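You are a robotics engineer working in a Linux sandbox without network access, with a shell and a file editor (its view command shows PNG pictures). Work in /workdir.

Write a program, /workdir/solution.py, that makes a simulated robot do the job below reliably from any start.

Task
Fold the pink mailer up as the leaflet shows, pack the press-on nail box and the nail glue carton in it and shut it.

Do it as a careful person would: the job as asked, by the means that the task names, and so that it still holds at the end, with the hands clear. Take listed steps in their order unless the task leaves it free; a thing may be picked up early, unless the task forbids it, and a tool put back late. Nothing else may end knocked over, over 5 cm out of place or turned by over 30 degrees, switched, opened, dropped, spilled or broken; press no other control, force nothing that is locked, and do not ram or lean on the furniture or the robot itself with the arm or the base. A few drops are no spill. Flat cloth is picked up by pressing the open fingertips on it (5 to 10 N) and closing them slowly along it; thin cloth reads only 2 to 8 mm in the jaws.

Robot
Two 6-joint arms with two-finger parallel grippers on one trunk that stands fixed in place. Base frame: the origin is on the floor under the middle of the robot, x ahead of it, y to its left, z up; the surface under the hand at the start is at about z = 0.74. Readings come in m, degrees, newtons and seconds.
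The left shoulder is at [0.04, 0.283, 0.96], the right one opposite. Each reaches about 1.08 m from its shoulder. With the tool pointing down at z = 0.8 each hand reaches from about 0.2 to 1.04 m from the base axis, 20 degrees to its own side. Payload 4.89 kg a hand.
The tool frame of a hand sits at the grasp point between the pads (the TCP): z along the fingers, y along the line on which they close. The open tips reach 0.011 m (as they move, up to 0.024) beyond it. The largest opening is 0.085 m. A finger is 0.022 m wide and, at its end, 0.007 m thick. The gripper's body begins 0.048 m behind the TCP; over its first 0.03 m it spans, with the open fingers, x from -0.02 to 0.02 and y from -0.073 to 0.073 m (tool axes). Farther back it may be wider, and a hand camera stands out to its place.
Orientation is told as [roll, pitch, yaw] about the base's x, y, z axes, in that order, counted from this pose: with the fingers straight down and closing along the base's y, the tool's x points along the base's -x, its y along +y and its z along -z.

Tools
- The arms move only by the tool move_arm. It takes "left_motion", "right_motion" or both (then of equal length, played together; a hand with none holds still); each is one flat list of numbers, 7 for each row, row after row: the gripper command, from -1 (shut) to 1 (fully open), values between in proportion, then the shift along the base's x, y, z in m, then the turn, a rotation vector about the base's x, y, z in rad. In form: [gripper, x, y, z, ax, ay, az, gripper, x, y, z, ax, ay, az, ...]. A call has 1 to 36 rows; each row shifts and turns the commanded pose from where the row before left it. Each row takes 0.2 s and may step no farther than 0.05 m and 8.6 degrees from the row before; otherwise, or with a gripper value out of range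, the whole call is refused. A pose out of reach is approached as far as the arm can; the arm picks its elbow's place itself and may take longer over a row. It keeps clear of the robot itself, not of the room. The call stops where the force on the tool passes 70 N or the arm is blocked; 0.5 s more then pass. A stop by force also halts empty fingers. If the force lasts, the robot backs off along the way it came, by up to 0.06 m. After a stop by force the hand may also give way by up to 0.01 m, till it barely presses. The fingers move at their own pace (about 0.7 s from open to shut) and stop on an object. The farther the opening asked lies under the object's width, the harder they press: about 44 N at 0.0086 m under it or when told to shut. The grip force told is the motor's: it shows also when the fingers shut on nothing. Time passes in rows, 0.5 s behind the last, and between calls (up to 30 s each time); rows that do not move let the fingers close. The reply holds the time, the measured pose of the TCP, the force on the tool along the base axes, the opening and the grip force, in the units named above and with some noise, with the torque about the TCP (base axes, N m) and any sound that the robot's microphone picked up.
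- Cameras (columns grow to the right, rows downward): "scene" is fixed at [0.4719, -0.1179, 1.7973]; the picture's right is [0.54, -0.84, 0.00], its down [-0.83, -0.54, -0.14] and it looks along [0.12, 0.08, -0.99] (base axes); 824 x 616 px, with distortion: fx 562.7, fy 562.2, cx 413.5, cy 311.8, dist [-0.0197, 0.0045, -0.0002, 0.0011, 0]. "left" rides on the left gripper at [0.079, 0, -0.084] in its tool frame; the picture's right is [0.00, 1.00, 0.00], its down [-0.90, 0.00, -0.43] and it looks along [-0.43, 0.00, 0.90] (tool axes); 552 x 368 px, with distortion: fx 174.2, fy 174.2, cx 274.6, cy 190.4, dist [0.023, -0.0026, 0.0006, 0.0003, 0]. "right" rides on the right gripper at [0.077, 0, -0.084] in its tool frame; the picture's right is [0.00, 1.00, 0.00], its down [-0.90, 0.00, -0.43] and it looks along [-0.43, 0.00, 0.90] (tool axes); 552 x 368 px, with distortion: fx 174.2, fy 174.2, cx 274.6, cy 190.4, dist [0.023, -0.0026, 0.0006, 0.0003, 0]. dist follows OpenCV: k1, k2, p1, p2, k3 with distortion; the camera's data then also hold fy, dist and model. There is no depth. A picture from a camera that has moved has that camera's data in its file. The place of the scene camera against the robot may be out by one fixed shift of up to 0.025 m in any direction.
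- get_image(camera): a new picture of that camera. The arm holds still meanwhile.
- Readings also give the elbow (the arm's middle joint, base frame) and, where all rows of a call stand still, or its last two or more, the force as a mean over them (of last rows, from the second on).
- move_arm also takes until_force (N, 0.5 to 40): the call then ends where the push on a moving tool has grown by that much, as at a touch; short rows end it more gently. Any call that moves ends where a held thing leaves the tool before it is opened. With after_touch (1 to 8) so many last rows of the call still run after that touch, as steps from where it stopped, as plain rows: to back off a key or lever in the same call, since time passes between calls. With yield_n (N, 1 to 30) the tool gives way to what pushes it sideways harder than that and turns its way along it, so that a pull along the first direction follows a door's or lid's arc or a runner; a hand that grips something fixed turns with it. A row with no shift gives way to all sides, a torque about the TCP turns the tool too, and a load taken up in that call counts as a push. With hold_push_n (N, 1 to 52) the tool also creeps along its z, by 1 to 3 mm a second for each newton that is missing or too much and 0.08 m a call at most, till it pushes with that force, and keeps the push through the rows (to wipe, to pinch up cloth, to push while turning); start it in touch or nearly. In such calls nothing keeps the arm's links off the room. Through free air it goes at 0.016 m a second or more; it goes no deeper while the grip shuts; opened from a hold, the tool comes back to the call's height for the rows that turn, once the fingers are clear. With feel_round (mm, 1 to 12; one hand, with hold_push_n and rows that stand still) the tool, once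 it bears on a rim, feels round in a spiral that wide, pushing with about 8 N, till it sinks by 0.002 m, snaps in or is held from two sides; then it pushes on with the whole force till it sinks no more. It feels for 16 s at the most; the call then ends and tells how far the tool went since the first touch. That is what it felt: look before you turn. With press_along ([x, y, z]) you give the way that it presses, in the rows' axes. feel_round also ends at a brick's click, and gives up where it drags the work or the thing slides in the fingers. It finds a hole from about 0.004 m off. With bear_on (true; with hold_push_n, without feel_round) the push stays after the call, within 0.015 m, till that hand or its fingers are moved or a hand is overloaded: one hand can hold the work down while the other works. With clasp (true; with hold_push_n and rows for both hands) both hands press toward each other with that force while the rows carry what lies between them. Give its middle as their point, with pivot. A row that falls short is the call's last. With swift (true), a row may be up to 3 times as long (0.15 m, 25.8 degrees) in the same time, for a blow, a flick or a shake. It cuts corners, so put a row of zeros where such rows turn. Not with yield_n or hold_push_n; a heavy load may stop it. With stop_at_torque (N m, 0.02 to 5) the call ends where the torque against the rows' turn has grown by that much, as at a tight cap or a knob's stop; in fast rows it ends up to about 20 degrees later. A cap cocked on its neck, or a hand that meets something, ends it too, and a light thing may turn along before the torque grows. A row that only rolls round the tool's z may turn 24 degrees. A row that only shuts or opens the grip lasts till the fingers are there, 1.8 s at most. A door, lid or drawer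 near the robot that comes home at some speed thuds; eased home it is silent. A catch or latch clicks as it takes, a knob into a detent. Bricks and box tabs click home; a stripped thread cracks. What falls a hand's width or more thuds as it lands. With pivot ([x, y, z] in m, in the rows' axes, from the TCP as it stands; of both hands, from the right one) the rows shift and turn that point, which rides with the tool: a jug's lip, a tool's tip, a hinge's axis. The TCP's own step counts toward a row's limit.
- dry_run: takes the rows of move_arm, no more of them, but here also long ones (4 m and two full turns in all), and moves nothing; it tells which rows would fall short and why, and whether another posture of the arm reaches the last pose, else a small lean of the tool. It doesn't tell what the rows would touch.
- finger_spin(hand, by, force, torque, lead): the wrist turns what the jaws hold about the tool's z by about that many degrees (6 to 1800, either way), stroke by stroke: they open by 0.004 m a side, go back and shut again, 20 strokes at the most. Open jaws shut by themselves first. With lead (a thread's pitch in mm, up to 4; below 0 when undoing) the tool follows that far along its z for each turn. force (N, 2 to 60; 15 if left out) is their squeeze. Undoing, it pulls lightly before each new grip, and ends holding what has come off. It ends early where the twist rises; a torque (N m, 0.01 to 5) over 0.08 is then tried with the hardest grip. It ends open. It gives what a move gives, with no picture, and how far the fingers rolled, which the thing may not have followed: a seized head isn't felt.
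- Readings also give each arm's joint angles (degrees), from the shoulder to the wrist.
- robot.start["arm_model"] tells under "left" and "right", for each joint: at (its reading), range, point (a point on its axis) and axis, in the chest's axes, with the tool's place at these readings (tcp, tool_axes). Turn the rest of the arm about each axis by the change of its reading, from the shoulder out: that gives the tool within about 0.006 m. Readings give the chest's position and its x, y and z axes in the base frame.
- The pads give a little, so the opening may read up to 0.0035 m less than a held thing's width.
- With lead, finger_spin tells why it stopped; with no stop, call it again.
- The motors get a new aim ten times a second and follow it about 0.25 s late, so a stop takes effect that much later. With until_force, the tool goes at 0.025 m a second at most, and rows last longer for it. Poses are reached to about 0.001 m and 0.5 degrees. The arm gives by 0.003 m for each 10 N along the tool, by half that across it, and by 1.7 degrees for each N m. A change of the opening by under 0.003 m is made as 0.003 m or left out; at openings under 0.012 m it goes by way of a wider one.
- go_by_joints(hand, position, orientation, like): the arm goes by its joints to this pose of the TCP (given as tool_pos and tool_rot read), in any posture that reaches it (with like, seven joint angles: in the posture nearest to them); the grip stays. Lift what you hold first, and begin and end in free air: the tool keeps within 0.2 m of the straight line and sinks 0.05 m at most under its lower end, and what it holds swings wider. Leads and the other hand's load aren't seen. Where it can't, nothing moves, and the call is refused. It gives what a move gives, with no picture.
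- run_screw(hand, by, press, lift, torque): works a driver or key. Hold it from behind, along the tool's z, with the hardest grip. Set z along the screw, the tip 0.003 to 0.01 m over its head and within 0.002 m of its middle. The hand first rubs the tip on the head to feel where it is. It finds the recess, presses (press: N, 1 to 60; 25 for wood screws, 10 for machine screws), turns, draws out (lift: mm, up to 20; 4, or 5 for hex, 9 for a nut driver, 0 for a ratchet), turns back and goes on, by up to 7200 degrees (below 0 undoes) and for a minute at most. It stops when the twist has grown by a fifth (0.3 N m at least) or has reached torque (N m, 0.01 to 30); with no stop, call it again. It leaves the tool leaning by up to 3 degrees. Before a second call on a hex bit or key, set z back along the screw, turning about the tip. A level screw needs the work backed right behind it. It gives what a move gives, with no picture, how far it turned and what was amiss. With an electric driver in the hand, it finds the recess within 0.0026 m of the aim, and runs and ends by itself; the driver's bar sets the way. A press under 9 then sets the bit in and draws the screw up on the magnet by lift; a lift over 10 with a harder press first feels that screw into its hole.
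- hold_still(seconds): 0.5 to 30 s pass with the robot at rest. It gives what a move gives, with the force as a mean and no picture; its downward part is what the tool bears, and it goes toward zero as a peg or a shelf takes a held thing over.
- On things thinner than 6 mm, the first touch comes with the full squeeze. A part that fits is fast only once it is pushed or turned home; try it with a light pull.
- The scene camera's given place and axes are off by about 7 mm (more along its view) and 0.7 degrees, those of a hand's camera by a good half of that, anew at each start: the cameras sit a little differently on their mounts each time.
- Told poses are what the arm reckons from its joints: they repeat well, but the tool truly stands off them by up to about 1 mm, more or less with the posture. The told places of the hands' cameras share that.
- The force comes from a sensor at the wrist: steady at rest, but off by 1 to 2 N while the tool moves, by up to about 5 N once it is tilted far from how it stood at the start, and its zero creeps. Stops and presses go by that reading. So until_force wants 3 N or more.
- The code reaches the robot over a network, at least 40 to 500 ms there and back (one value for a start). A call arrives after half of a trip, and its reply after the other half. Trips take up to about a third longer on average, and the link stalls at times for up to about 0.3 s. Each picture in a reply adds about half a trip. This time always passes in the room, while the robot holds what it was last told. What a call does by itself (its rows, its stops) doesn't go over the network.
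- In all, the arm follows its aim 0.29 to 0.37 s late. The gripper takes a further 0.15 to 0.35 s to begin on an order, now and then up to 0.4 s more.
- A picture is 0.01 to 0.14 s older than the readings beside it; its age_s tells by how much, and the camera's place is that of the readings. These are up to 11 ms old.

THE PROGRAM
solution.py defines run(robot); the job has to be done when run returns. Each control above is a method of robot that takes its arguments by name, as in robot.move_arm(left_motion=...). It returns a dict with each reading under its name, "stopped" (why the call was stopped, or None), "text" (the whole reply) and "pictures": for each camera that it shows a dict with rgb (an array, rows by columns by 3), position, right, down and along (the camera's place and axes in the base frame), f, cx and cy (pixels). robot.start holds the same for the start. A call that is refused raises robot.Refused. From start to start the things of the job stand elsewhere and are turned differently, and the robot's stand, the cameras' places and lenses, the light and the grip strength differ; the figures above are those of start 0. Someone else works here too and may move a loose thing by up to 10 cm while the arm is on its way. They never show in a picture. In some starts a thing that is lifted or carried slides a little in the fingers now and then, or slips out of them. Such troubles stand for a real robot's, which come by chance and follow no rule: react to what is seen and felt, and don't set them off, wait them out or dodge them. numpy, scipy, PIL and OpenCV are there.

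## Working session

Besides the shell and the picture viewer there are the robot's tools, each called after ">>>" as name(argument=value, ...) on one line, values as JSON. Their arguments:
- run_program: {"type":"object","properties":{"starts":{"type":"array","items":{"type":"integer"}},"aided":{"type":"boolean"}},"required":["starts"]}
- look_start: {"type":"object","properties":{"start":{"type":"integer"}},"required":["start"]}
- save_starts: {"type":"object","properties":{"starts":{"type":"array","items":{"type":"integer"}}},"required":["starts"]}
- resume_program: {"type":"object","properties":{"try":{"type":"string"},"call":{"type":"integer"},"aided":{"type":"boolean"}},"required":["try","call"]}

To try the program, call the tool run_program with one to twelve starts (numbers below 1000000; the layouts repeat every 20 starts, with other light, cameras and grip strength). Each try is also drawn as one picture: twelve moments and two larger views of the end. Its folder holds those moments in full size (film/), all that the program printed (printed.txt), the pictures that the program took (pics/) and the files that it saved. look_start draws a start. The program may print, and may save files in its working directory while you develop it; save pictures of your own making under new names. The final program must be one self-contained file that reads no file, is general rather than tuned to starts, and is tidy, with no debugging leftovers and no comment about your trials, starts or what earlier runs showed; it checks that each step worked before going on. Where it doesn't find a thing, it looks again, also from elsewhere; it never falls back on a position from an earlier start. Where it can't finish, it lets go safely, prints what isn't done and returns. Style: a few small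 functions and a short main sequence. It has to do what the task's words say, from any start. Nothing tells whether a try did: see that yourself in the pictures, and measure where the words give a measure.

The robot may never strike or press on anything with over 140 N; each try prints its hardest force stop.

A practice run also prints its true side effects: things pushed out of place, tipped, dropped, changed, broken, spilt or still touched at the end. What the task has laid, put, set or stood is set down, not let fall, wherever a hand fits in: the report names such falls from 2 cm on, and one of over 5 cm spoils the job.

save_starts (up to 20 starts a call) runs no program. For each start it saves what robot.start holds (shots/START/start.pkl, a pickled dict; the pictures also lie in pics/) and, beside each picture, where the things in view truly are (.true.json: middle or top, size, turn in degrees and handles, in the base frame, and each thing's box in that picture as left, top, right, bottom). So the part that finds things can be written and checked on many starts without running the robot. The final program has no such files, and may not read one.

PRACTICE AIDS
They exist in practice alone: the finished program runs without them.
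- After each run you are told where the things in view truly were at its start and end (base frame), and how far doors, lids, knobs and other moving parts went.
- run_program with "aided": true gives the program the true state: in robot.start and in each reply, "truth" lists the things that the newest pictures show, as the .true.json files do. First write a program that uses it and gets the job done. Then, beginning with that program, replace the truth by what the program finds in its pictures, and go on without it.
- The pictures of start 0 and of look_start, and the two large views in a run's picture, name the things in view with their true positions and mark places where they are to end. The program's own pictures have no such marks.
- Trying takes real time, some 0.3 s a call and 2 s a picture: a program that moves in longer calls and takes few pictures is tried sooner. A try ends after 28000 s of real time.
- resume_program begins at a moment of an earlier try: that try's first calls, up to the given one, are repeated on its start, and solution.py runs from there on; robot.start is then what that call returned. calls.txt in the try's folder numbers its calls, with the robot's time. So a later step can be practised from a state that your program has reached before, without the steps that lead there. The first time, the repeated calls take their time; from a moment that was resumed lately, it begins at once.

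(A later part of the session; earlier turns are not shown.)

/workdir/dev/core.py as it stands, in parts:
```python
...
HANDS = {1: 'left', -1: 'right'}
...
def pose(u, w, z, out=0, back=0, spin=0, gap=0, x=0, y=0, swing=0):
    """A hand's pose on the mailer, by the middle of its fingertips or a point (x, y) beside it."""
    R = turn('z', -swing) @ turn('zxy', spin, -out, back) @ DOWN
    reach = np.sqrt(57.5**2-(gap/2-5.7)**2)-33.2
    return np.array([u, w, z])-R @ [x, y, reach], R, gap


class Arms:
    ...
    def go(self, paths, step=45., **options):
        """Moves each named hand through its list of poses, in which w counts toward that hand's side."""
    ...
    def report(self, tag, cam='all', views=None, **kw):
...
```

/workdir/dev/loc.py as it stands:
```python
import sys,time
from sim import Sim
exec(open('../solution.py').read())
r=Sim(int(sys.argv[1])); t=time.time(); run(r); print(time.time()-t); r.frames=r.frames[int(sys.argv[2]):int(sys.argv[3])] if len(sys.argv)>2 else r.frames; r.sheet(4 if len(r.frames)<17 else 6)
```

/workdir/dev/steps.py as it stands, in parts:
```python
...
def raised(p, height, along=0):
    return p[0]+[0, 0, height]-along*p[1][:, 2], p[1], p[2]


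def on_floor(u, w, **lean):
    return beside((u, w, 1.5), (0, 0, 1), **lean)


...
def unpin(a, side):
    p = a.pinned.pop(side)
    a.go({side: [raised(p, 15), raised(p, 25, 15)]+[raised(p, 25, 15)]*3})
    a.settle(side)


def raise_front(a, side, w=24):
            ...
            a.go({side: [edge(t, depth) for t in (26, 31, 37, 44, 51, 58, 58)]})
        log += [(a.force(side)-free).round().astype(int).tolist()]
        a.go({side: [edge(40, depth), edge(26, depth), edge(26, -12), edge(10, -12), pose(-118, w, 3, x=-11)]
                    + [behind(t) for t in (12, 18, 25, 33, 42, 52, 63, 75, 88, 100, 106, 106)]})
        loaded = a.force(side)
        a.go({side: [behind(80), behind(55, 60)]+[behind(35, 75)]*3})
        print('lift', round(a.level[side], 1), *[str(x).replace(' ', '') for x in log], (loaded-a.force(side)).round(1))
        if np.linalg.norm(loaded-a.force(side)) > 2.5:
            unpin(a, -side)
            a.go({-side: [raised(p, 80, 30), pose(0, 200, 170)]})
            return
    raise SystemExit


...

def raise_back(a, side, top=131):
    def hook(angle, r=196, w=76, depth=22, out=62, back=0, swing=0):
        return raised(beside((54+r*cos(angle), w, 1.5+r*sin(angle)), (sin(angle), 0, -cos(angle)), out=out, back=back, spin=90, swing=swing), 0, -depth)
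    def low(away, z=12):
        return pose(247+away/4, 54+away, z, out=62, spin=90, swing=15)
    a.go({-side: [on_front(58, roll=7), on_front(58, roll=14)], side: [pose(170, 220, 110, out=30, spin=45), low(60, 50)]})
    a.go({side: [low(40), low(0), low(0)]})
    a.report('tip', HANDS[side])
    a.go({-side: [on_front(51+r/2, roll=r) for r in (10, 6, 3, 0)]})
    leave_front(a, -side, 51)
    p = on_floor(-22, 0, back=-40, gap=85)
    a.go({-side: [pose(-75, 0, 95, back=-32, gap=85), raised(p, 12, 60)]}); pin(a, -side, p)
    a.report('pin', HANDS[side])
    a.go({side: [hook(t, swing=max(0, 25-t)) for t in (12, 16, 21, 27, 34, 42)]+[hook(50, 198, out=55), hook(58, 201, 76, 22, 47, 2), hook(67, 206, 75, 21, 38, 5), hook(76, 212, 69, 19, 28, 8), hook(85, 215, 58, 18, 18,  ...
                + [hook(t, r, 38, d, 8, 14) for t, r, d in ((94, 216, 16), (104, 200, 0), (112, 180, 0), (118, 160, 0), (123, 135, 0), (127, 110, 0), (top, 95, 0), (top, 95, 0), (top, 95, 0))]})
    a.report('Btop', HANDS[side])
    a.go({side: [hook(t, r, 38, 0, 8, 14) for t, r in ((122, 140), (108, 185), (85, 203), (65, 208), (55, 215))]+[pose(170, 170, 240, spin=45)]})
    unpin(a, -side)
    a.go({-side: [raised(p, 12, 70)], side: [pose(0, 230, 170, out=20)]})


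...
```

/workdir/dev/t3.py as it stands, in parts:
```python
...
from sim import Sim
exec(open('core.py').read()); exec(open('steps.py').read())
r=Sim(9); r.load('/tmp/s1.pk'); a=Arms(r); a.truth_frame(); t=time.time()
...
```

```bash
cd /workdir; cat dev/sim.py; ls runs; ls start0 start0/pics
```

```text
"""Own rough MuJoCo stand-in for the robot and the mailer (development only)."""
import numpy as np, mujoco, cv2, pickle, json
from scipy.spatial import ConvexHull
from scipy.spatial.transform import Rotation as Rot
R0 = np.diag([-1., 1., -1.])
def S(v): return ' '.join(f'{x:.6g}' for x in np.ravel(v))
TH = 1.5; MU = 1.2
def panels():
    P = {}  # name: parent, pivot(u,v), axis, polygon, width
    P['floor'] = (None, (0, 0), None, [(-54, -93), (54, -93), (54, 93), (-54, 93)], 0)
    P['front wall'] = ('floor', (-54, 0), (0, 1, 0), [(-54, -90), (-112.5, -90), (-112.5, 90), (-54, 90)], 180)
    P['back wall'] = ('floor', (54, 0), (0, -1, 0), [(54, -90), (113, -90), (113, 90), (54, 90)], 180)
    P['lid'] = ('back wall', (113, 0), (0, -1, 0), [(113, -82), (217.6, -82), (217.6, 82), (113, 82)], 164)
    P['tuck flap'] = ('lid', (217.6, 0), (0, -1, 0), [(217.6, -76), (254, -76), (265, -71), (270, -60), (270, 60), (265, 71), (254, 76), (217.6, 76)], 152)
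    for n, s in (('left', 1), ('right', -1)):
        ax = (s, 0, 0)
        for e, q in (('front', -1), ('back', 1)):
            P[f'{n} {e} ear'] = (f'{e} wall', (q*84, s*90), ax, [(q*(54+r), s*(90+t)) for t, r in [(0, 3), (45, 3), (48, 6), (48, 41), (22, 55), (0, 57)]], 54)
        P[f'{n} outer wall'] = ('floor', (0, s*93.2), ax, [(u, s*v) for u, v in [(-55.5, 93.2), (55.5, 93.2), (55.5, 152.4), (-55.5, 152.4)]], 111)
        P[f'{n} wall top'] = (f'{n} outer wall', (0, s*152.4), ax, [(u, s*v) for u, v in [(-52, 152.4), (52, 152.4), (52, 159.1), (-52, 159.1)]], 104)
        P[f'{n} inner wall'] = (f'{n} wall top', (0, s*159.1), ax, [(u, s*v) for u, v in [(-51, 159.1), (51, 159.1), (48.5, 216.5), (-48.5, 216.5)]], 102)
        P[f'{n} lid wing'] = ('lid', (164, s*82), ax, [(u, s*v) for u, v in [(116, 82), (120, 94), (128, 106), (143, 120), (162, 131), (196, 131), (212, 82)]], 96)
    return P
def hand_xml(h, bit):
    ct = f'contype="{bit}" conaffinity="{1|(6^bit)}"'
    def box(p, s, n, rgba='.2 .2 .2 1', extra=''): return f'<geom name="{h}_{n}" type="box" pos="{S(np.array(p)/1e3)}" size="{S(np.array(s)/1e3)}" {ct} rgba="{rgba}" mass="0.01" friction="{MU}" priority="1" {extra}/>'
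    def bar(a, b, hx, hy, n):
        a, b = np.array(a, float), np.array(b, float); d = b-a
        return box((0, *(a+b)/2), (hx, hy, np.linalg.norm(d)/2+3), n, extra=f'euler="{-np.arctan2(d[0], d[1])} 0 0"')
    x = f'<body name="{h}" gravcomp="1"><freejoint name="{h}"/><inertial pos="0 0 0" mass="3" diaginertia=".03 .03 .03"/><body name="{h}_base" pos="0 0 -0.0484" gravcomp="1">'
    x += f'<geom name="{h}_body" type="cylinder" pos="0 0 .006" size=".0375 .056" {ct} rgba=".3 .3 .3 1" mass=".01"/>'
    x += box((0, 0, 70), (24, 30, 9), 'neck')+box((0, 0, 83), (17, 16, 7), 'palm')
    x += box((79, 0, 50), (14, 14, 11), 'cam', '.1 .1 .4 1', 'euler="0 -0.445 0"')+box((52, 0, 44), (20, 4, 4), 'strut')
    for k, q in (('a', '1 0 0 0'), ('b', '0 0 0 1')):
        j = lambda n, e: f'<joint name="{h}_{n}{k}" axis="1 0 0" {e} solimplimit="0.95 0.99 0.001" solreflimit="0.005 1"/>'
        x += f'<body quat="{q}" gravcomp="1"><body pos="0 0.0306 0.0549" gravcomp="1">'+j('driver', 'range="0 0.8" armature="0.005" damping="0.1"')+bar((0, 0), (31.5, -4.5), 9, 6, 'drv'+k)
        x += f'<body name="{h}_coupler{k}" pos="0 0.0315 -0.0045" gravcomp="1">'+j('coupler', 'range="-1.57 0" armature="0.001"')+bar((0, 0), (6, 48), 13.5, 5.5, 'cpl'+k)+'</body></body>'
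        x += '<body pos="0 0.0132 0.0609" gravcomp="1">'+j('spring', 'range="-0.297 0.8" armature="0.001" stiffness="0.05" springref="2.62" damping="0.00125"')+bar((0, 0), (37, 44), 19, 5.5, 'knk'+k)
        x += f'<body name="{h}_follower{k}" pos="0 0.055 0.0375" gravcomp="1">'+j('follower', 'range="-0.873 0.873" armature="0.001" pos="0 -0.018 0.0065"')+bar((0, 0), (-14, 12), 13.5, 5, 'fol'+k)
        x += box((0, -15.7, 29), (7.5, 3, 15.5), 'back'+k)+box((0, -22.2, 32.27), (11, 3.5, 18.75), 'pad'+k, '.6 .6 .6 1')+'</body></body></body>'
    return x+'</body></body>'
class Refused(Exception): pass
class Sim:
    Refused = Refused
    def __init__(s, start=9, keep=0.55, tau=0.22, mu_table=0.4, shift=(0, 0, 0)):
        s.keep, s.tau = keep, tau; s.lag = .16; s.soft = False
        st = pickle.load(open(f'/workdir/shots/{start}/start.pkl', 'rb')); s.model = st['arm_model']; T = {}
        for c in ('scene', 'left', 'right'):
            for t in json.load(open(f'/workdir/shots/{start}/pics/000_{c}.true.json'))['things']: T[t['name']] = t
        s.P = panels(); mesh = ''
        def body(n):
            nonlocal mesh
            par, piv, ax, poly, w = s.P[n]
            v = [((u-piv[0])/1e3, (t-piv[1])/1e3, z*TH/1e3) for u, t in poly for z in (-1, 1)]
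            mesh += f'<mesh name="{n}" vertex="{S(v)}"/>'
            if par is None:
                m = T['pink mailer']
                x = f'<body name="{n}" pos="{m["centre"][0]+shift[0]} {m["centre"][1]+shift[1]} 0.7415" euler="0 0 {np.radians(m["yaw"]+90+shift[2])}"><joint type="free" armature="0"/>'
            else:
                pp = s.P[par][1]
                x = f'<body name="{n}" pos="{(piv[0]-pp[0])/1e3} {(piv[1]-pp[1])/1e3} 0"><joint name="{n}" axis="{S(ax)}" armature="2e-5" damping="{w*2e-5}" range="-3 3.1"/>'
            A = np.array(poly, float); rectl = len(poly) == 4 and 'inner' not in n
            shape = f'type="box" pos="{S(np.append(A.mean(0)-piv, 0)/1e3)}" size="{S(np.append(np.ptp(A, axis=0)/2, TH)/1e3)}"' if rectl else f'type="mesh" mesh="{n}"'
            col = '.9 .55 .65 1' if 'ear' not in n and 'wing' not in n else '.95 .75 .5 1'
            x += f'<geom name="{n}" {shape} density="170" rgba="{col}" contype="1" conaffinity="1" friction="{mu_table}"/>'
            return x+''.join(body(c) for c in s.P if s.P[c][0] == n)+'</body>'
        x = body('floor')
        for n, col in (('press-on nail box', '.6 .4 .8 1'), ('nail glue carton', '.1 .4 .2 1')):
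            t = T[n]
            x += f'<body name="{n}" pos="{t["centre"][0]} {t["centre"][1]} 0.7485" euler="0 0 {np.radians(t["yaw"])}"><freejoint/><geom name="{n}" type="box" size="{S(np.array(t["size"])/2)}" mass=".03" rgba="{col}" friction="{mu_table}"/></body>'
        eq = act = ten = ''
        for h in ('left', 'right'):
            sg = 1 if h == 'left' else -1
            for k in 'ab': eq += f'<connect anchor="0 0 0" body1="{h}_follower{k}" body2="{h}_coupler{k}" solimp="0.99 0.999 0.001" solref="0.003 1"/>'
            for k in 'ab': eq += f'<joint name="{h}_stiff{k}" joint1="{h}_coupler{k}" solimp="0.99 0.999 0.001" solref="0.003 1"/>'
            eq += f'<joint joint1="{h}_drivera" joint2="{h}_driverb" solimp="0.95 0.99 0.001" solref="0.005 1"/>'
            for q in (-1, 1): eq += f'<connect name="{h}_tab{q}" active="false" anchor="{q*.028} {sg*.0574} 0" body1="{h} inner wall" body2="floor" solref="0.01 1"/>'
            ten += f'<fixed name="{h}"><joint joint="{h}_drivera" coef=".5"/><joint joint="{h}_driverb" coef=".5"/></fixed>'
            act += f'<position name="{h}" tendon="{h}" kp="60" kv="3" forcerange="-5 5"/>'
        xml = f'''<mujoco><compiler angle="radian"/><option timestep="0.001" cone="elliptic" impratio="10" integrator="implicitfast" noslip_iterations="3"/>
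        <default><geom solref="0.003 1" solimp="0.98 0.999 0.001"/></default><asset>{mesh}</asset><worldbody>
        <geom name="table" type="box" pos="0.8 0 0.72" size="0.7 0.7 0.02" rgba=".8 .7 .5 1" friction="{mu_table}"/>{x}{hand_xml('left', 2)}{hand_xml('right', 4)}</worldbody>
        <equality>{eq}</equality><tendon>{ten}</tendon><actuator>{act}</actuator></mujoco>'''
        s.m = m = mujoco.MjModel.from_xml_string(xml); s.d = d = mujoco.MjData(m)
        s.cmd = {}; s.aim = {}; s.g = {}; s.q = {}
        for h in ('left', 'right'):
            p = np.array(st[h+'_tool_pos']); s.cmd[h] = [p, R0.copy()]; s.aim[h] = [p.copy(), R0.copy()]; s.g[h] = 1.
            d.joint(h).qpos = [*(p-R0 @ [0, 0, .09]), 0, 0, 1, 0]
            a = m.joint(h).dofadr[0]; m.dof_damping[a:a+3] = 230; m.dof_damping[a+3:a+6] = 2
            s.q[h] = np.zeros(7)
            for q in (-1, 1): m.eq_data[m.equality(f'{h}_tab{q}').id, 3:6] = [q*.028, (.0862 if h == 'left' else -.0862), .0018]
        s.cr = [n for n in s.P if n != 'floor']; s.jid = np.array([m.joint(n).id for n in s.cr]); s.qa = m.jnt_qposadr[s.jid]
        s.ty = np.array([s.P[n][4] for n in s.cr])/180*tau; s.top = np.full(len(s.cr), np.radians(7.5)); s.low = 0*s.top
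        s.frames = []; s.warned = set(); s.sound = []; s.quiet = False; s.focus = None; s.hits = {}
        s.crease(); mujoco.mj_forward(m, d); s.start = s.reply(None); s.start['arm_model'] = s.model
    def crease(s):
        q = s.d.qpos[s.qa]; y = np.radians(7.5)
        s.top = np.maximum(s.top, abs(q))
        lo = np.where(q > 1.9*y, s.keep*(q-y), q-1.9*y); hi = np.where(q < -1.9*y, s.keep*(q+y), q+np.where(s.top > 1.9*y, 1.2*y, 1.9*y))
        s.low = rest = np.clip(s.low, np.minimum(lo, hi), hi); far = np.maximum(s.top, 1.9*y)
        s.m.qpos_spring[s.qa] = rest; s.m.jnt_stiffness[s.jid] = s.ty*np.interp(far, [.8, 1.5], [1.35, 1])/(far-(s.top > 1.9*y)*s.keep*(far-y))
    def pose(s, h):
        b = s.d.body(h); R = b.xmat.reshape(3, 3); return b.xpos+R @ [0, 0, .09], R.copy()
    def wrench(s, h):
        p, R = s.pose(h); pa, Ra = s.aim[h]
        f = 2700*((pa-Ra[:, 2]*.02)-(p-R[:, 2]*.02)); z = R[:, 2]*.07
        M = Ra @ R.T; w = .5*np.array([M[2, 1]-M[1, 2], M[0, 2]-M[2, 0], M[1, 0]-M[0, 1]])
        return f, 34*w+np.array([z[1]*f[2]-z[2]*f[1], z[2]*f[0]-z[0]*f[2], z[0]*f[1]-z[1]*f[0]]), R
    def force(s, h):
        return -s.wrench(h)[0]
    def opening(s, h): return float(np.linalg.norm(s.d.geom(h+'_pada').xpos-s.d.geom(h+'_padb').xpos)-.007)
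    def advance(s, T, vel, until=None, f0=None, push=None):
        m, d = s.m, s.d; n = int(round(T/.004))
        dR = {h: Rot.from_rotvec(vel[h][3:]*.004).as_matrix() for h in vel}
        for i in range(n):
            for k, h in enumerate(('left', 'right')):
                if h in vel: s.cmd[h] = [s.cmd[h][0]+vel[h][:3]*.004, dR[h] @ s.cmd[h][1]]
                if push and h in vel: s.cmd[h][0] = s.cmd[h][0]+push[1]*.004*np.clip((push[0]+s.force(h) @ push[1])*.0007, -.03, .03)
                M = s.cmd[h][1] @ s.aim[h][1].T; v = np.r_[s.cmd[h][0]-s.aim[h][0], .5*(M[2, 1]-M[1, 2]), .5*(M[0, 2]-M[2, 0]), .5*(M[1, 0]-M[0, 1])]/s.lag
                if abs(v).max() > 1e-6: s.aim[h] = [s.aim[h][0]+v[:3]*.004, cv2.Rodrigues(v[3:]*.004)[0] @ s.aim[h][1]]
                f, t, R = s.wrench(h); a = m.joint(h).dofadr[0]; z = s.aim[h][1][:, 2]*.09; w = v[3:]
                d.qfrc_applied[a:a+3] = f+230*(v[:3]-np.array([w[1]*z[2]-w[2]*z[1], w[2]*z[0]-w[0]*z[2], w[0]*z[1]-w[1]*z[0]])); d.qfrc_applied[a+3:a+6] = R.T @ (t+2*w)
                half = (s.g[h]+1)/2*42.5; goal = np.arcsin(37/57.5)-np.arcsin((half-5.7)/57.5)+(.02 if s.g[h] <= -1 else 0)
                d.ctrl[k] += np.clip(goal-d.ctrl[k], -.0046, .0046)
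            s.crease(); mujoco.mj_step(m, d, 4)
            if i % 5 == 0:
                s.latch()
                for h in vel:
                    if until and np.any(vel[h]) and np.linalg.norm(s.force(h)-f0[h]) > until: return h
        s.contacts()
    def latch(s):
        for h, sg in (('left', 1), ('right', -1)):
            e = s.m.equality(h+'_tab1').id
            if s.d.eq_active[e]: continue
            a, f = s.d.body(h+' inner wall'), s.d.body('floor')
            p = f.xmat.reshape(3, 3).T @ (a.xpos+a.xmat.reshape(3, 3) @ [0, sg*.0574, 0]-f.xpos)
            if np.linalg.norm(p-[0, sg*.0862, .0018]) < .002:
                s.d.eq_active[e] = s.d.eq_active[s.m.equality(h+'_tab-1').id] = 1; s.sound.append('click'); print(f'   [sim {s.d.time:.1f}] {h} tabs click')
    def contacts(s):
        f = np.zeros(6)
        for i, c in enumerate(s.d.contact):
            a, b = sorted(s.m.geom(g).name for g in c.geom)
            ha, hb = '_' in a, '_' in b
            if not (ha or hb): continue
            fine = lambda n: '_pad' in n or '_back' in n
            if (ha and hb) or not fine(a if ha else b):
                mujoco.mj_contactForce(s.m, s.d, i, f)
                if f[0] > .3 and (a, b) not in s.warned:
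                    s.warned.add((a, b)); print(f'   [sim {s.d.time:.1f}] contact {a} / {b} {f[0]:.1f} N')
    def fk(s, h, q):
        M = s.model[h]; R = np.eye(3); t = np.zeros(3); pts = []; ax = []
        for p, a, x in zip(M['point'], M['axis'], q):
            p = np.array(p)+[0, 0, .96]; a = np.array(a); pts.append(R @ p+t); ax.append(R @ a)
            if a.any(): Q = Rot.from_rotvec(a*x).as_matrix(); t = R @ (p-Q @ p)+t; R = R @ Q
        return R @ (np.array(M['tcp'])+[0, 0, .96])+t, R @ np.array(M['tool_axes']).T, np.array(pts), np.array(ax)
    def ik(s, h):
        p, R = s.cmd[h]; q = s.q[h]; M = s.model[h]
        for _ in range(12):
            P, Q, pts, ax = s.fk(h, q); e = np.r_[p-P, .2*Rot.from_matrix(R @ Q.T).as_rotvec()]
            if np.linalg.norm(e) < 2e-4: break
            J = np.vstack([np.cross(ax, P-pts).T, .2*ax.T]); q = q+J.T @ np.linalg.solve(J @ J.T+1e-5*np.eye(6), e)
            q = np.radians(np.clip(np.degrees(q)+M['at'], *np.array(M['range']).T)-M['at'])
        s.q[h] = q; deg = np.degrees(q)+M['at']
        if np.linalg.norm(e) > 2e-3: s.warn(f'{h} out of reach {deg.round()}', (h, 'reach'))
        if abs(deg[5]) < 15 or abs(deg[5]) > 165: s.warn(f'{h} wrist near singular {deg.round()}', (h, 'sing'))
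        n = ax[1]*np.sign(ax[1] @ (pts[4]-pts[5])); w1 = pts[5]+n*.127; el = pts[3]
        return [(el, el-n*.13, .06), (el, w1, .045), (w1+n*.05, w1-n*.05, .042), (pts[5]+(pts[5]-pts[6])*.55, pts[5], .042), (w1, pts[5], .04), (pts[5], pts[6], .04), (pts[6]-Q[:, 2]*.03, P-Q[:, 2]*.17, .04)]
    def warn(s, text, key):
        if key not in s.warned: s.warned.add(key); print(f'   [sim {s.d.time:.1f}] {text}')
    def arms(s):
        s.caps = {h: s.ik(h) for h in ('left', 'right')}; t = np.linspace(0, 1, 12)[:, None]
        pts = {h: (np.vstack([a+t*(b-a) for a, b, r in c]), np.repeat([r for a, b, r in c], 12)) for h, c in s.caps.items()}
        (A, ra), (B, rb) = pts['left'], pts['right']; D = np.linalg.norm(A[:, None]-B, axis=2)-ra[:, None]-rb
        if D.min() < .02: i, j = np.unravel_index(D.argmin(), D.shape); s.warn(f'arms {D.min()*1e3:.0f} mm apart, links {i//12},{j//12}', ('arms', D.min() < 0))
        for h, (A, r) in pts.items():
            if (A[:, 2]-r).min() < .76: s.warn(f'{h} arm {((A[:, 2]-r).min()-.74)*1e3:.0f} mm over table', (h, 'low'))
            if (A[:, 0]-r)[A[:, 2] < .86].min(initial=1) < .15: s.warn(f'{h} arm near trunk', (h, 'trunk'))
    def move_arm(s, left_motion=None, right_motion=None, until_force=None, **kw):
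        M = {h: np.reshape(v, (-1, 7)) for h, v in (('left', left_motion), ('right', right_motion)) if v is not None}
        stop = None; f0 = {h: s.force(h) for h in M}
        for i in range(len(next(iter(M.values())))):
            T = .2
            for h in M:
                r = M[h][i]; assert np.linalg.norm(r[1:4]) <= .05001 and np.degrees(np.linalg.norm(r[4:])) <= (24 if np.allclose(np.cross(r[4:], s.cmd[h][1][:, 2]), 0, atol=2e-3) else 8.6) and abs(r[0]) <= 1, r
                if until_force: T = max(T, np.ceil(np.linalg.norm(r[1:4])/.025/.004)*.004)
                if abs(r[0]-s.g[h]) > 1e-6 and not r[1:].any(): T = max(T, np.ceil((.3+abs(r[0]-s.g[h])*.35)/.004)*.004)
                s.g[h] = r[0]
                for k in 'ab': s.d.eq_active[s.m.equality(h+'_stiff'+k).id] = abs(r[0]) > .95 and not s.soft
            hit = s.advance(T, {h: M[h][i, 1:]/T for h in M}, until_force or 70, f0, (kw['hold_push_n'], np.array(kw['press_along'])) if 'hold_push_n' in kw else None)
            s.arms()
            if hit:
                stop = f'stopped in row {i+1} ({hit} hand): the force on the tool '+('changed by as much as was asked' if until_force else 'passed its limit')
                s.cmd[hit][0] = s.aim[hit][0] = s.aim[hit][0]+.7*(s.pose(hit)[0]-s.aim[hit][0]); break
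        s.advance(.7, {}); return s.reply(stop)
    def hold_still(s, seconds): s.advance(min(seconds, 1), {}); return s.reply(None)
    def get_image(s, camera): r = s.reply(None); r['pictures'] = {}; return r
    def truth(s):
        out = []
        for n in list(s.P)+['press-on nail box', 'nail glue carton']:
            b = s.d.body(n); R = b.xmat.reshape(3, 3); t = {'name': 'pink mailer' if n == 'floor' else ('pink mailer '+n if n in s.P else n), 'centre': b.xpos.round(4).tolist()}
            t['yaw'] = round(float(np.degrees(np.arctan2(R[1, 0], R[0, 0])))-(90 if n == 'floor' else 0), 1); t['tilt'] = round(float(np.degrees(np.arccos(min(1, R[2, 2])))))
            if n in s.cr: t['now'] = round(float(np.degrees(s.d.joint(n).qpos[0])), 1); t['handles'] = [t['centre']]
            out.append(t)
        return out
    def reply(s, stop):
        r = {'stopped': stop, 'time': round(s.d.time, 1), 'truth': s.truth(), 'text': ' '.join(s.sound), 'pictures': {}}; s.sound = []
        for h in ('left', 'right'):
            p, R = s.pose(h)
            r.update({h+'_tool_pos': p.round(4).tolist(), h+'_tool_rot': Rot.from_matrix(R @ R0).as_euler('xyz', degrees=True).round(1).tolist(), h+'_wrist_force': s.force(h).round(1).tolist(), h+'_torque': [0, 0, 0],
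                      h+'_opening': round(max(0, s.opening(h)), 4), h+'_grasp_force': round(abs(float(s.d.actuator(h).force[0]))*9, 1), h+'_joint angles': (np.degrees(s.q[h])+s.model[h]['at']).round(1).tolist()})
        return r
    def solids(s, arms):
        m, d = s.m, s.d; a = np.linspace(0, 2*np.pi, 12, endpoint=False)
        for g in range(1, m.ngeom):
            z = m.geom_size[g]
            if m.geom_type[g] == 6: V = np.array([(i, j, k) for i in (-1, 1) for j in (-1, 1) for k in (-1, 1)])*z
            elif m.geom_type[g] == 5: V = np.array([(z[0]*np.cos(t), z[0]*np.sin(t), k*z[1]) for t in a for k in (-1, 1)])
            else: i = m.geom_dataid[g]; V = m.mesh_vert[m.mesh_vertadr[i]:][:m.mesh_vertnum[i]]
            c = m.geom_rgba[g, :3].copy()
            if m.geom(g).name.startswith('right_'): c = c+[.0, .15, .25]
            yield V @ d.geom_xmat[g].reshape(3, 3).T+d.geom_xpos[g], c
        if arms:
            for caps in s.caps.values():
                for p, q, r in caps:
                    w = (q-p)/np.linalg.norm(q-p); e = np.cross(w, [.3, .5, .81]); e /= np.linalg.norm(e); f = np.cross(w, e)
                    yield np.array([x+r*(e*np.cos(t)+f*np.sin(t)) for t in a for x in (p, q)]), np.array([.75, .8, .85])
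    def render(s, az, el, span=.42, size=(330, 270), at=None, arms=False):
        f = s.d.body('floor'); at = f.xpos+f.xmat.reshape(3, 3) @ (np.array(at if at is not None else (0, 0, 70))/1e3)
        az = np.radians(az)+np.arctan2(f.xmat[3], f.xmat[0]); el = np.radians(el)
        fw = np.array([np.cos(az)*np.cos(el), np.sin(az)*np.cos(el), -np.sin(el)]); rt = np.array([np.sin(az), -np.cos(az), 0]); dn = np.cross(fw, rt)
        W, H = size; img = np.full((H, W, 3), (215, 205, 180), np.uint8); Z = np.full((H, W), 9.); ID = np.zeros((H, W), int); C = np.array([rt, dn, fw])
        for k, (V, col) in enumerate(s.solids(arms)):
            Q = (V-at) @ C.T; Q[:, :2] = Q[:, :2]*W/span+[W/2, H/2]; hull = ConvexHull((V-at) @ C.T)
            for tri, eq in zip(hull.simplices, hull.equations):
                if eq[2] > -1e-4: continue
                lo = np.maximum(np.floor(Q[tri, :2].min(0)).astype(int), 0); hi = np.minimum(np.ceil(Q[tri, :2].max(0)).astype(int)+1, (W, H))
                if (hi <= lo).any(): continue
                mk = np.zeros((hi[1]-lo[1], hi[0]-lo[0]), np.uint8); cv2.fillConvexPoly(mk, np.round((Q[tri, :2]-lo)*16).astype(np.int32), 1, shift=4)
                X, Y = np.meshgrid((np.arange(lo[0], hi[0])-W/2)*span/W, (np.arange(lo[1], hi[1])-H/2)*span/W)
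                z = np.clip(-(eq[3]+eq[0]*X+eq[1]*Y)/eq[2], Q[tri, 2].min(), Q[tri, 2].max()); sl = np.s_[lo[1]:hi[1], lo[0]:hi[0]]; ok = (mk > 0) & (z < Z[sl])
                Z[sl][ok] = z[ok]; ID[sl][ok] = k+1; img[sl][ok] = np.clip(255*col*(.6+.45*abs(eq[:3] @ [.35, .6, .72])), 0, 255)
        e = (ID != np.roll(ID, 1, 0)) | (ID != np.roll(ID, 1, 1)); img[e] = img[e]//2
        return img
    def shot(s, tag, views=((20, 30), (-90, 0)), **kw):
        for az, el in views:
            im = s.render(az, el, **kw); cv2.putText(im, str(tag), (4, 14), 0, .5, (0, 0, 0), 1); s.frames.append(im)
    def sheet(s, n=4, path='/workdir/view/s.png'):
        F = s.frames+[np.zeros_like(s.frames[0])]*(-len(s.frames) % n)
        cv2.imwrite(path, np.vstack([np.hstack(F[i:i+n]) for i in range(0, len(F), n)])[..., ::-1])
    def save(s, path):
        pickle.dump((s.d.qpos.copy(), s.d.ctrl.copy(), s.d.eq_active.copy(), s.top, s.low, s.cmd, s.aim, s.g, s.q, s.d.time), open(path, 'wb'))
    def load(s, path):
        s.d.qpos[:], s.d.ctrl[:], s.d.eq_active[:], s.top, s.low, s.cmd, s.aim, s.g, s.q, s.d.time = pickle.load(open(path, 'rb'))
        s.crease(); mujoco.mj_forward(s.m, s.d); s.advance(.1, {}); s.arms(); s.start = s.reply(None); s.start['arm_model'] = s.model
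002_start9
003_start9
004_start9
005_start9
006_start9
007_start9
008_start9
009_start9
010_start3
010_start9
011_start3
011_start9
012_start2
012_start9
013_start2
013_start9
014_start9
015_start2
015_start9
016_start2
016_start9
017_start2
017_start9
018_start2
018_start9
019_start2
020_start2
021_start2
021_start5
021_start7
021_start9
022_start2
022_start5
022_start7
022_start9
023_start2
023_start4
023_start5
023_start9
start0:
pics

start0/pics:
000_left.json
000_left.png
000_right.json
000_right.png
000_scene.json
000_scene.png
```

View /workdir/start0/pics/000_scene.png

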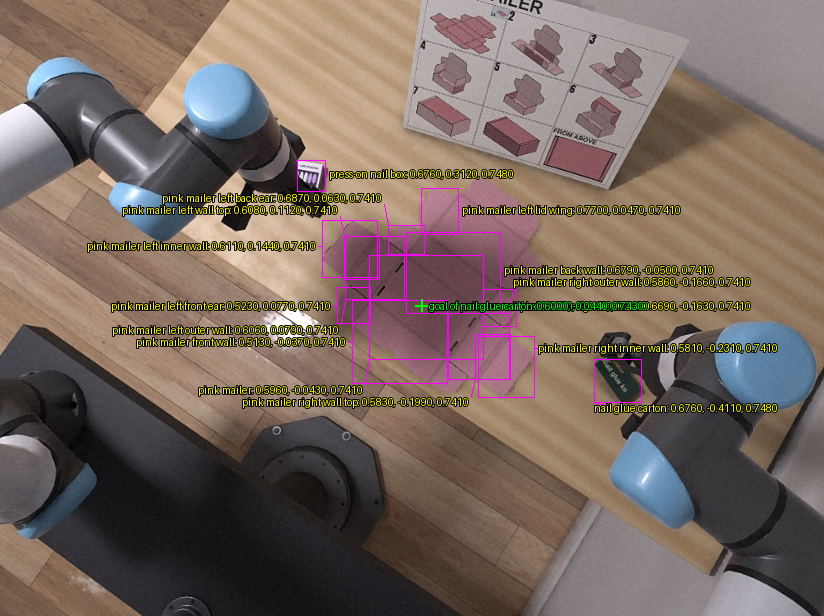

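```bash
cd /workdir; ls view; cat runs/022_start9/printed.txt | cut -c1-260; ls runs/022_start9 runs/022_start9/film; cat shots/9/pics/000_scene.true.json | head -c 5000
```

```text
a.png
all.png
b.png
blank.png
leaf.png
s.png
lift -0.8 5.0 [-10,0,3] 7.2 [-13,0,4] 9.2 [-16,-1,5] [0,-1,0] [ 0.1 -1.   0. ]
lift -0.2 5.0 [-1,-1,1] 10.0 [-11,0,3] 12.1 [-16,-3,4] [-9,1,5] [-4.7 -1.6  2.9]
F t49.8  [0,0,1]o0 [0,0,0]o0 5,0 y0| FW47
carry t58.5  [2,0,5]o3 [0,0,0]o0 4,0 y0| FW57
tip t64.1  [0,-2,2]o3 [0,2,0]o0 2,-3 y0 tilt14| LWT4 LOW3 FW55
pin t75.9  [-1,4,33]o86 [0,2,-1]o0 1,2 y1| LWT1 FW47 BW7 L5
Btop t82.0  [-1,3,31]o86 [1,1,4]o0 1,2 y1| LOW-0 BW129 L2
B t90.6  [0,-2,2]o85 [0,1,0]o0 1,2 y1| BW64
Ftop t100.8  [-6,4,30]o86 [-4,-1,1]o0 0,0 y1|
F2 t107.4  [0,0,0]o85 [0,2,0]o0 1,-0 y2| FW66
ears t126.1  [0,0,1]o3 [0,2,-1]o0 -1,0 y2| RBE75 RFE81 FW80 BW55
tip t129.5  [0,1,1]o3 [0,-1,0]o0 -1,0 y2|
side t135.0  [1,0,2]o3 [0,2,0]o0 -1,0 y2| ROW36
ears t160.0  [1,-1,3]o0 [0,0,0]o3 -1,0 y2 tilt1| LBE78 LFE80 BW51
tip t163.5  [2,1,4]o0 [-1,-1,0]o3 -1,0 y2 tilt1|
side t169.1  [0,0,3]o0 [0,0,0]o3 -1,-1 y2| LOW36
over t175.7  [-1,1,8]o52 [0,-2,-2]o3 -1,-1 y2| LIW60 LWT34 ROW32 LOW90 LBE94 LFE90 FW89
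down t178.0  [0,-6,6]o73 [2,6,-1]o3 0,2 y3 tilt1| LIW90 LWT21 LOW87 LBE87
shut t180.9  [-1,-6,6]o75 [1,6,-1]o3 -1,2 y3 tilt1| LIW87 LWT24 BW53
free t189.3  [0,0,1]o30 [0,0,1]o3 -1,0 y2 tilt1| LIW61 LOW68 LBE78 LFE88
hold t225.3  [1,-1,2]o50 [0,-1,10]o20 -1,-1 y2| LIW49 LWT18 ROW26 BW86 L-2
over t231.4  [2,2,6]o56 [0,0,7]o22 1,-7 y2| RBE83 LIW81 LWT38 LOW58 LBE85 RFE90
down t234.5  [3,1,5]o70 [0,0,8]o22 1,-7 y2| LIW84 LWT35 LOW61
shut t237.4  [1,1,5]o66 [0,0,8]o22 1,-7 y2| LOW54
free t245.7  [0,-1,1]o30 [0,0,7]o22 1,-7 y2| LIW54 LWT20 LOW48 LFE86
end t251.6  [0,0,1]o85 [0,0,-1]o85 -0,-1 y2| RBE75 LIW49 LBE78 LFE80 RFE81 FW67
runs/022_start9:
calls.txt
film
film.png
pics
printed.txt
solution.py

runs/022_start9/film:
00_0s.png
01_17s.png
02_36s.png
03_50s.png
04_69s.png
05_88s.png
06_107s.png
07_128s.png
08_154s.png
09_176s.png
10_237s.png
11_253s.png
{"time_s": 0.0, "things": [{"name": "pink mailer", "centre": [0.503, -0.05, 0.741], "size": [0.186, 0.108, 0.003], "yaw": -90.0, "tilt": 0, "foot_top_z": [0.74, 0.743], "box": [399, 289, 482, 357]}, {"name": "press-on nail box", "centre": [0.596, 0.234, 0.748], "size": [0.1, 0.054, 0.017], "yaw": 58.0, "tilt": 0, "foot_top_z": [0.74, 0.757], "box": [308, 378, 372, 426]}, {"name": "pink mailer inside", "top": [0.507, -0.051, 0.743], "size": [0.142, 0.081], "yaw": -90.0}, {"name": "nail glue carton", "centre": [0.575, -0.335, 0.748], "size": [0.085, 0.04, 0.017], "yaw": -110.0, "tilt": 0, "foot_top_z": [0.74, 0.757], "box": [434, 224, 471, 252]}, {"name": "pink mailer right inner wall", "centre": [0.502, -0.239, 0.741], "handles": [[0.502, -0.26, 0.741]], "moves": "turns", "axis": [-1.0, 0.0, 0.0], "pivot": [0.502, -0.21, 0.741], "now": 0.0, "shut_open": [90.0, 0.0], "box": [444, 258, 496, 282]}, {"name": "pink mailer right back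 ear", "centre": [0.584, -0.165, 0.741], "handles": [[0.58, -0.183, 0.741]], "moves": "turns", "axis": [-1.0, 0.0, 0.0], "pivot": [0.587, -0.141, 0.741], "now": 0.0, "shut_open": [90.0, 0.0], "box": [407, 272, 437, 290]}, {"name": "pink mailer right wall top", "centre": [0.502, -0.206, 0.741], "moves": "turns", "axis": [-1.0, 0.0, 0.0], "pivot": [0.502, -0.203, 0.741], "now": 0.0, "shut_open": [90.0, 0.0], "box": [443, 272, 489, 284]}, {"name": "pink mailer right lid wing", "centre": [0.668, -0.155, 0.741], "handles": [[0.679, -0.175, 0.741]], "moves": "turns", "axis": [-1.0, 0.0, 0.0], "pivot": [0.666, -0.133, 0.741], "now": 0.0, "shut_open": [90.0, 0.0], "box": [374, 265, 404, 285]}, {"name": "pink mailer left inner wall", "centre": [0.504, 0.138, 0.741], "handles": [[0.504, 0.159, 0.741]], "moves": "turns", "axis": [1.0, 0.0, 0.0], "pivot": [0.504, 0.109, 0.741], "now": 0.0, "shut_open": [90.0, 0.0], "box": [377, 365, 439, 400]}, {"name": "pink mailer left wall top", "centre": [0.504, 0.105, 0.741], "moves": "turns", "axis": [1.0, 0.0, 0.0], "pivot": [0.504, 0.102, 0.741], "now": 0.0, "shut_open": [90.0, 0.0], "box": [388, 363, 440, 379]}, {"name": "pink mailer right outer wall", "centre": [0.502, -0.173, 0.741], "moves": "turns", "axis": [-1.0, 0.0, 0.0], "pivot": [0.502, -0.144, 0.741], "now": -0.0, "shut_open": [90.0, 0.0], "box": [432, 273, 490, 300]}, {"name": "pink mailer left outer wall", "centre": [0.503, 0.073, 0.741], "moves": "turns", "axis": [1.0, 0.0, 0.0], "pivot": [0.503, 0.043, 0.741], "now": -0.0, "shut_open": [90.0, 0.0], "box": [387, 343, 452, 378]}, {"name": "pink mailer left back ear", "centre": [0.585, 0.063, 0.741], "handles": [[0.582, 0.081, 0.741]], "moves": "turns", "axis": [1.0, 0.0, 0.0], "pivot": [0.587, 0.039, 0.741], "now": 0.0, "shut_open":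 [90.0, 0.0], "box": [369, 336, 399, 358]}, {"name": "pink mailer left front ear", "centre": [0.421, 0.064, 0.741], "handles": [[0.425, 0.082, 0.741]], "moves": "turns", "axis": [1.0, 0.0, 0.0], "pivot": [0.419, 0.04, 0.741], "now": -0.0, "shut_open": [90.0, 0.0], "box": [446, 356, 481, 378]}, {"name": "pink mailer right front ear", "centre": [0.42, -0.164, 0.741], "handles": [[0.424, -0.182, 0.741]], "moves": "turns", "axis": [-1.0, 0.0, 0.0], "pivot": [0.418, -0.14, 0.741], "now": -0.0, "shut_open": [90.0, 0.0], "box": [483, 288, 510, 307]}, {"name": "pink mailer left lid wing", "centre": [0.669, 0.052, 0.741], "handles": [[0.68, 0.073, 0.741]], "moves": "turns", "axis": [1.0, 0.0, 0.0], "pivot": [0.667, 0.031, 0.741], "now": 0.0, "shut_open": [90.0, 0.0], "box": [326, 322, 372, 344]}]}
```

View /workdir/view/leaf.png

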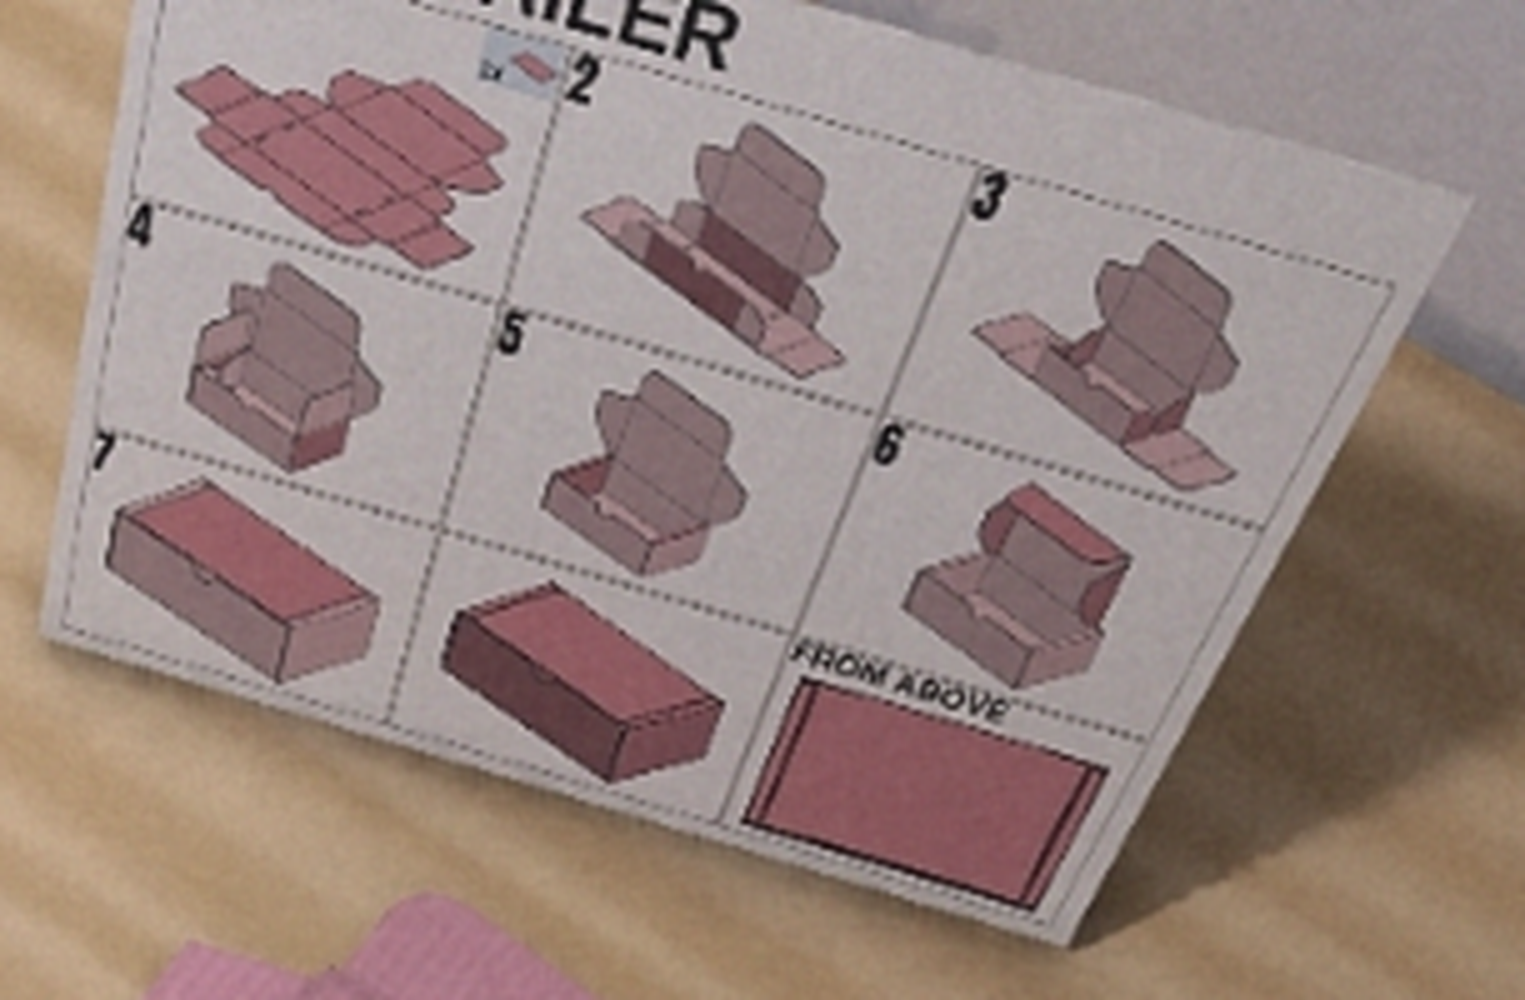

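View /workdir/runs/022_start9/film.png

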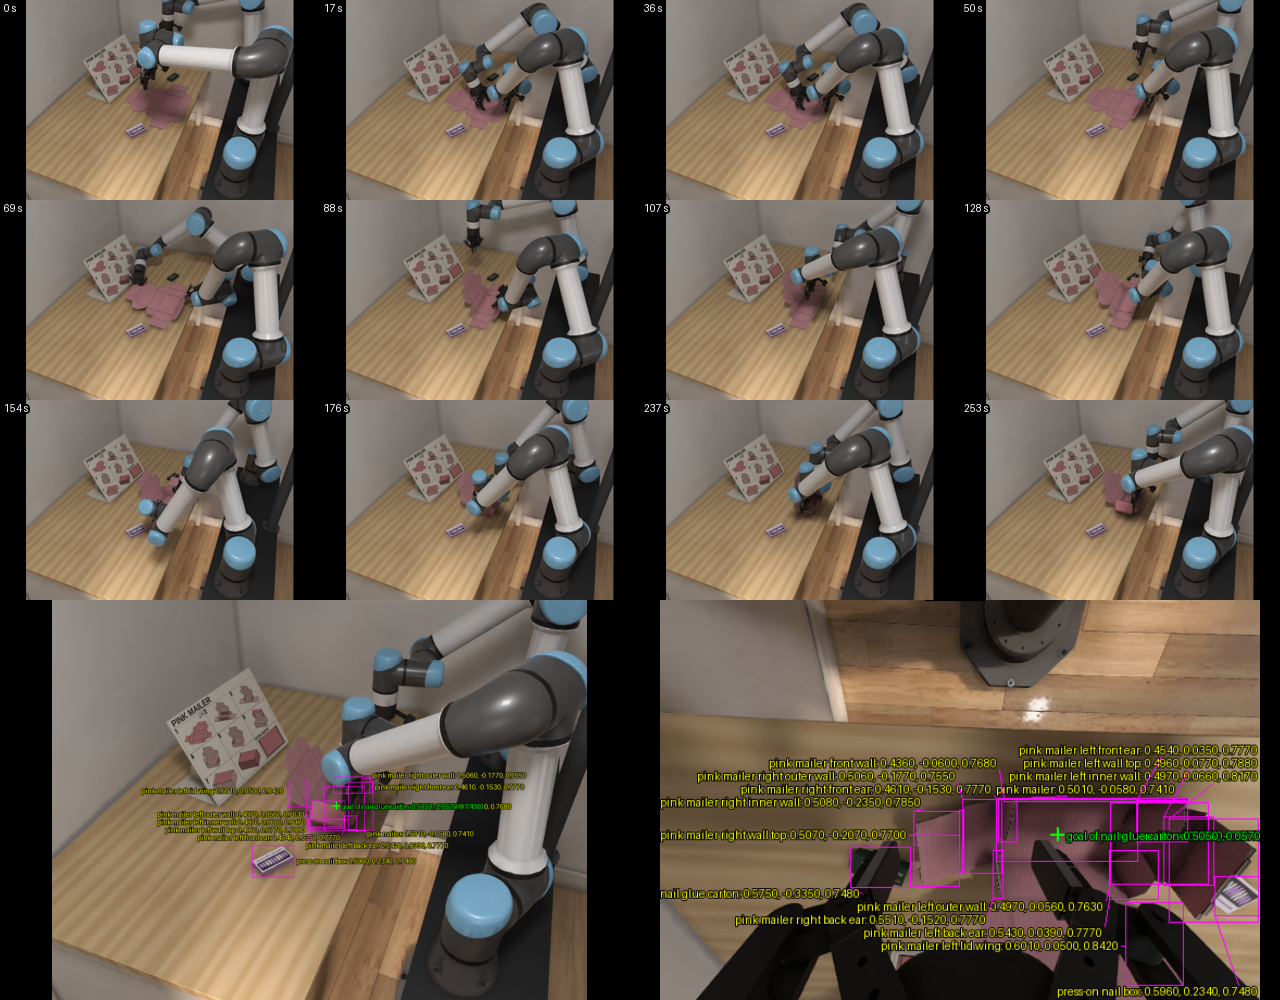

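```bash
cd /workdir/dev; python3 - <<'E'
s=open('steps.py').read()
old=s[s.index("                + [hook(t, r, 38, d, 8, 14) for t, r, d in ((94"):s.index("    unpin(a, -side)\n    a.go({-side: [raised(p, 12, 70)]")]
new='''                + [hook(94, 216, 50, 16, 10, 14)]+[hook(t, 201, 48, 0, 10, 14) for t in (104, 112, 120, 127, top, top, top)]})
    a.report('Btop', HANDS[side])
    a.go({side: [hook(t, 203, 48, 0, 10, 14) for t in (122, 108, 96, 85, 75, 65)]+[hook(55, 215, 48, 0, 10, 14), pose(170, 170, 240, spin=45)]})
'''
s=s.replace(old,new).replace("def raise_back(a, side, top=131)","def raise_back(a, side, top=134)").replace("p = on_floor(-22, 0, back=-40, gap=85)\n    a.go({-side: [pose(-75, 0, 95","p = on_floor(-24, 14, back=-40, gap=85)\n    a.go({-side: [pose(-75, 14, 95")
open('steps.py','w').write(s)
E
cat core.py steps.py m1.py > ../solution.py; time python3 loc.py 9
```

```text
lift -0.0 5.0 [-12,0,1] 7.0 [-16,0,1] -16 -15 -15 -15 -15 -15 [-15,0,11] [-4.5 -0.1  2.6]
F t33.3  [0,0,0]o0 [0,0,0]o0 1,-0 y0| FW52
carry t40.2  [0,0,0]o4 [0,0,0]o0 1,0 y0| FW56
tip t44.8  [0,0,0]o4 [0,0,0]o0 1,-1 y1 tilt12| FW53
   [sim 53.0] contact front wall / left_neck 4.2 N
pin t54.5  [0,0,31]o84 [0,0,-1]o0 2,3 y2| BW6 L4
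   [sim 59.1] contact left_body / tuck flap 0.5 N
Btop t59.8  [0,1,32]o84 [3,0,2]o0 2,4 y3| BW128 L8
B t66.9  [0,0,0]o84 [0,0,0]o0 1,4 y3| BW63 L-0
Ftop t75.7  [1,0,31]o85 [-8,-1,-1]o0 0,0 y3|
F2 t81.4  [0,0,0]o84 [0,0,0]o0 1,-0 y3| FW67
ears t98.0  [0,0,0]o4 [0,0,0]o0 1,0 y3| FW78 RFE85 RBE82
ears t119.6  [0,0,0]o0 [0,0,1]o4 1,-0 y3| LFE85 LBE81
side t129.3  [0,0,0]o0 [0,0,0]o28 1,-0 y3| FW67 LOW41
   [sim 133.1] contact lid / right_cplb 0.4 N
hold t134.2  [0,0,0]o0 [2,0,8]o19 0,0 y3| FW90 BW87 L-5
pre t140.1  [0,2,4]o0 [1,0,7]o19 -0,-3 y3| LFE90 LBE90 LOW90 LWT95 LIW9 RFE90 RBE86
   [sim 140.3] contact right lid wing / right_cplb 0.3 N
back t143.4  [0,0,0]o73 [2,0,7]o19 -0,-3 y3| LFE87 LBE83 LOW45 LWT48 LIW0
over t146.9  [0,1,2]o68 [2,0,7]o19 -0,-3 y3| LFE90 LBE90 LOW89 LWT79 LIW6
f120 t148.6  [0,-2,4]o50 [1,0,7]o19 -0,-3 y3| LOW86 LWT95 LIW22
f150 t150.3  [0,-3,2]o30 [1,0,7]o19 -0,-3 y2| LOW89 LWT99 LIW52
f172 t152.0  [0,-4,4]o15 [1,0,7]o19 -1,-3 y2| LIW75
   [sim 152.1] left tabs click
shut t153.5  CLICK [0,-2,6]o11 [1,0,7]o19 -1,-0 y2| LWT93 LIW87 RFE86 RBE82
press t155.4  [1,-3,27]o10 [2,-1,6]o20 -1,-1 y2|
free t157.5  [0,0,0]o26 [2,-1,6]o20 -1,-1 y2|
free t159.2  [0,0,0]o26 [0,0,0]o17 -0,0 y2| FW82 BW82 L-0
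side t175.0  [0,0,2]o4 [0,0,0]o0 1,0 y2| ROW41
pre t180.9  [0,2,2]o4 [0,-2,4]o0 0,1 y2| RFE90 RBE90 ROW90 RWT93 RIW11
back t184.2  [0,1,1]o4 [0,0,0]o73 -0,0 y2| RFE85 RBE82 ROW45 RWT47 RIW0
over t187.7  [0,1,1]o4 [0,-2,2]o68 0,0 y2| RFE90 RBE90 ROW90 RWT78 RIW6
f120 t189.4  [0,2,1]o4 [0,0,4]o50 -0,1 y2| ROW88 RWT94 RIW22
f150 t191.1  [0,2,1]o4 [0,1,4]o30 -0,1 y2| RIW54
f172 t192.8  [0,2,1]o4 [0,0,5]o15 -0,1 y2| RIW80
   [sim 192.9] right tabs click
shut t194.3  CLICK [0,0,6]o4 [0,2,6]o10 0,1 y2 tilt1| RIW88
press t196.2  [0,1,6]o4 [0,2,27]o10 -0,1 y2 tilt1|
free t198.3  [0,0,2]o4 [0,0,0]o26 0,0 y2|
end t203.7  [0,0,0]o84 [0,0,0]o84 0,0 y2|
46.56126832962036
real	0m47.380s
user	0m46.793s
sys	0m0.171s
```

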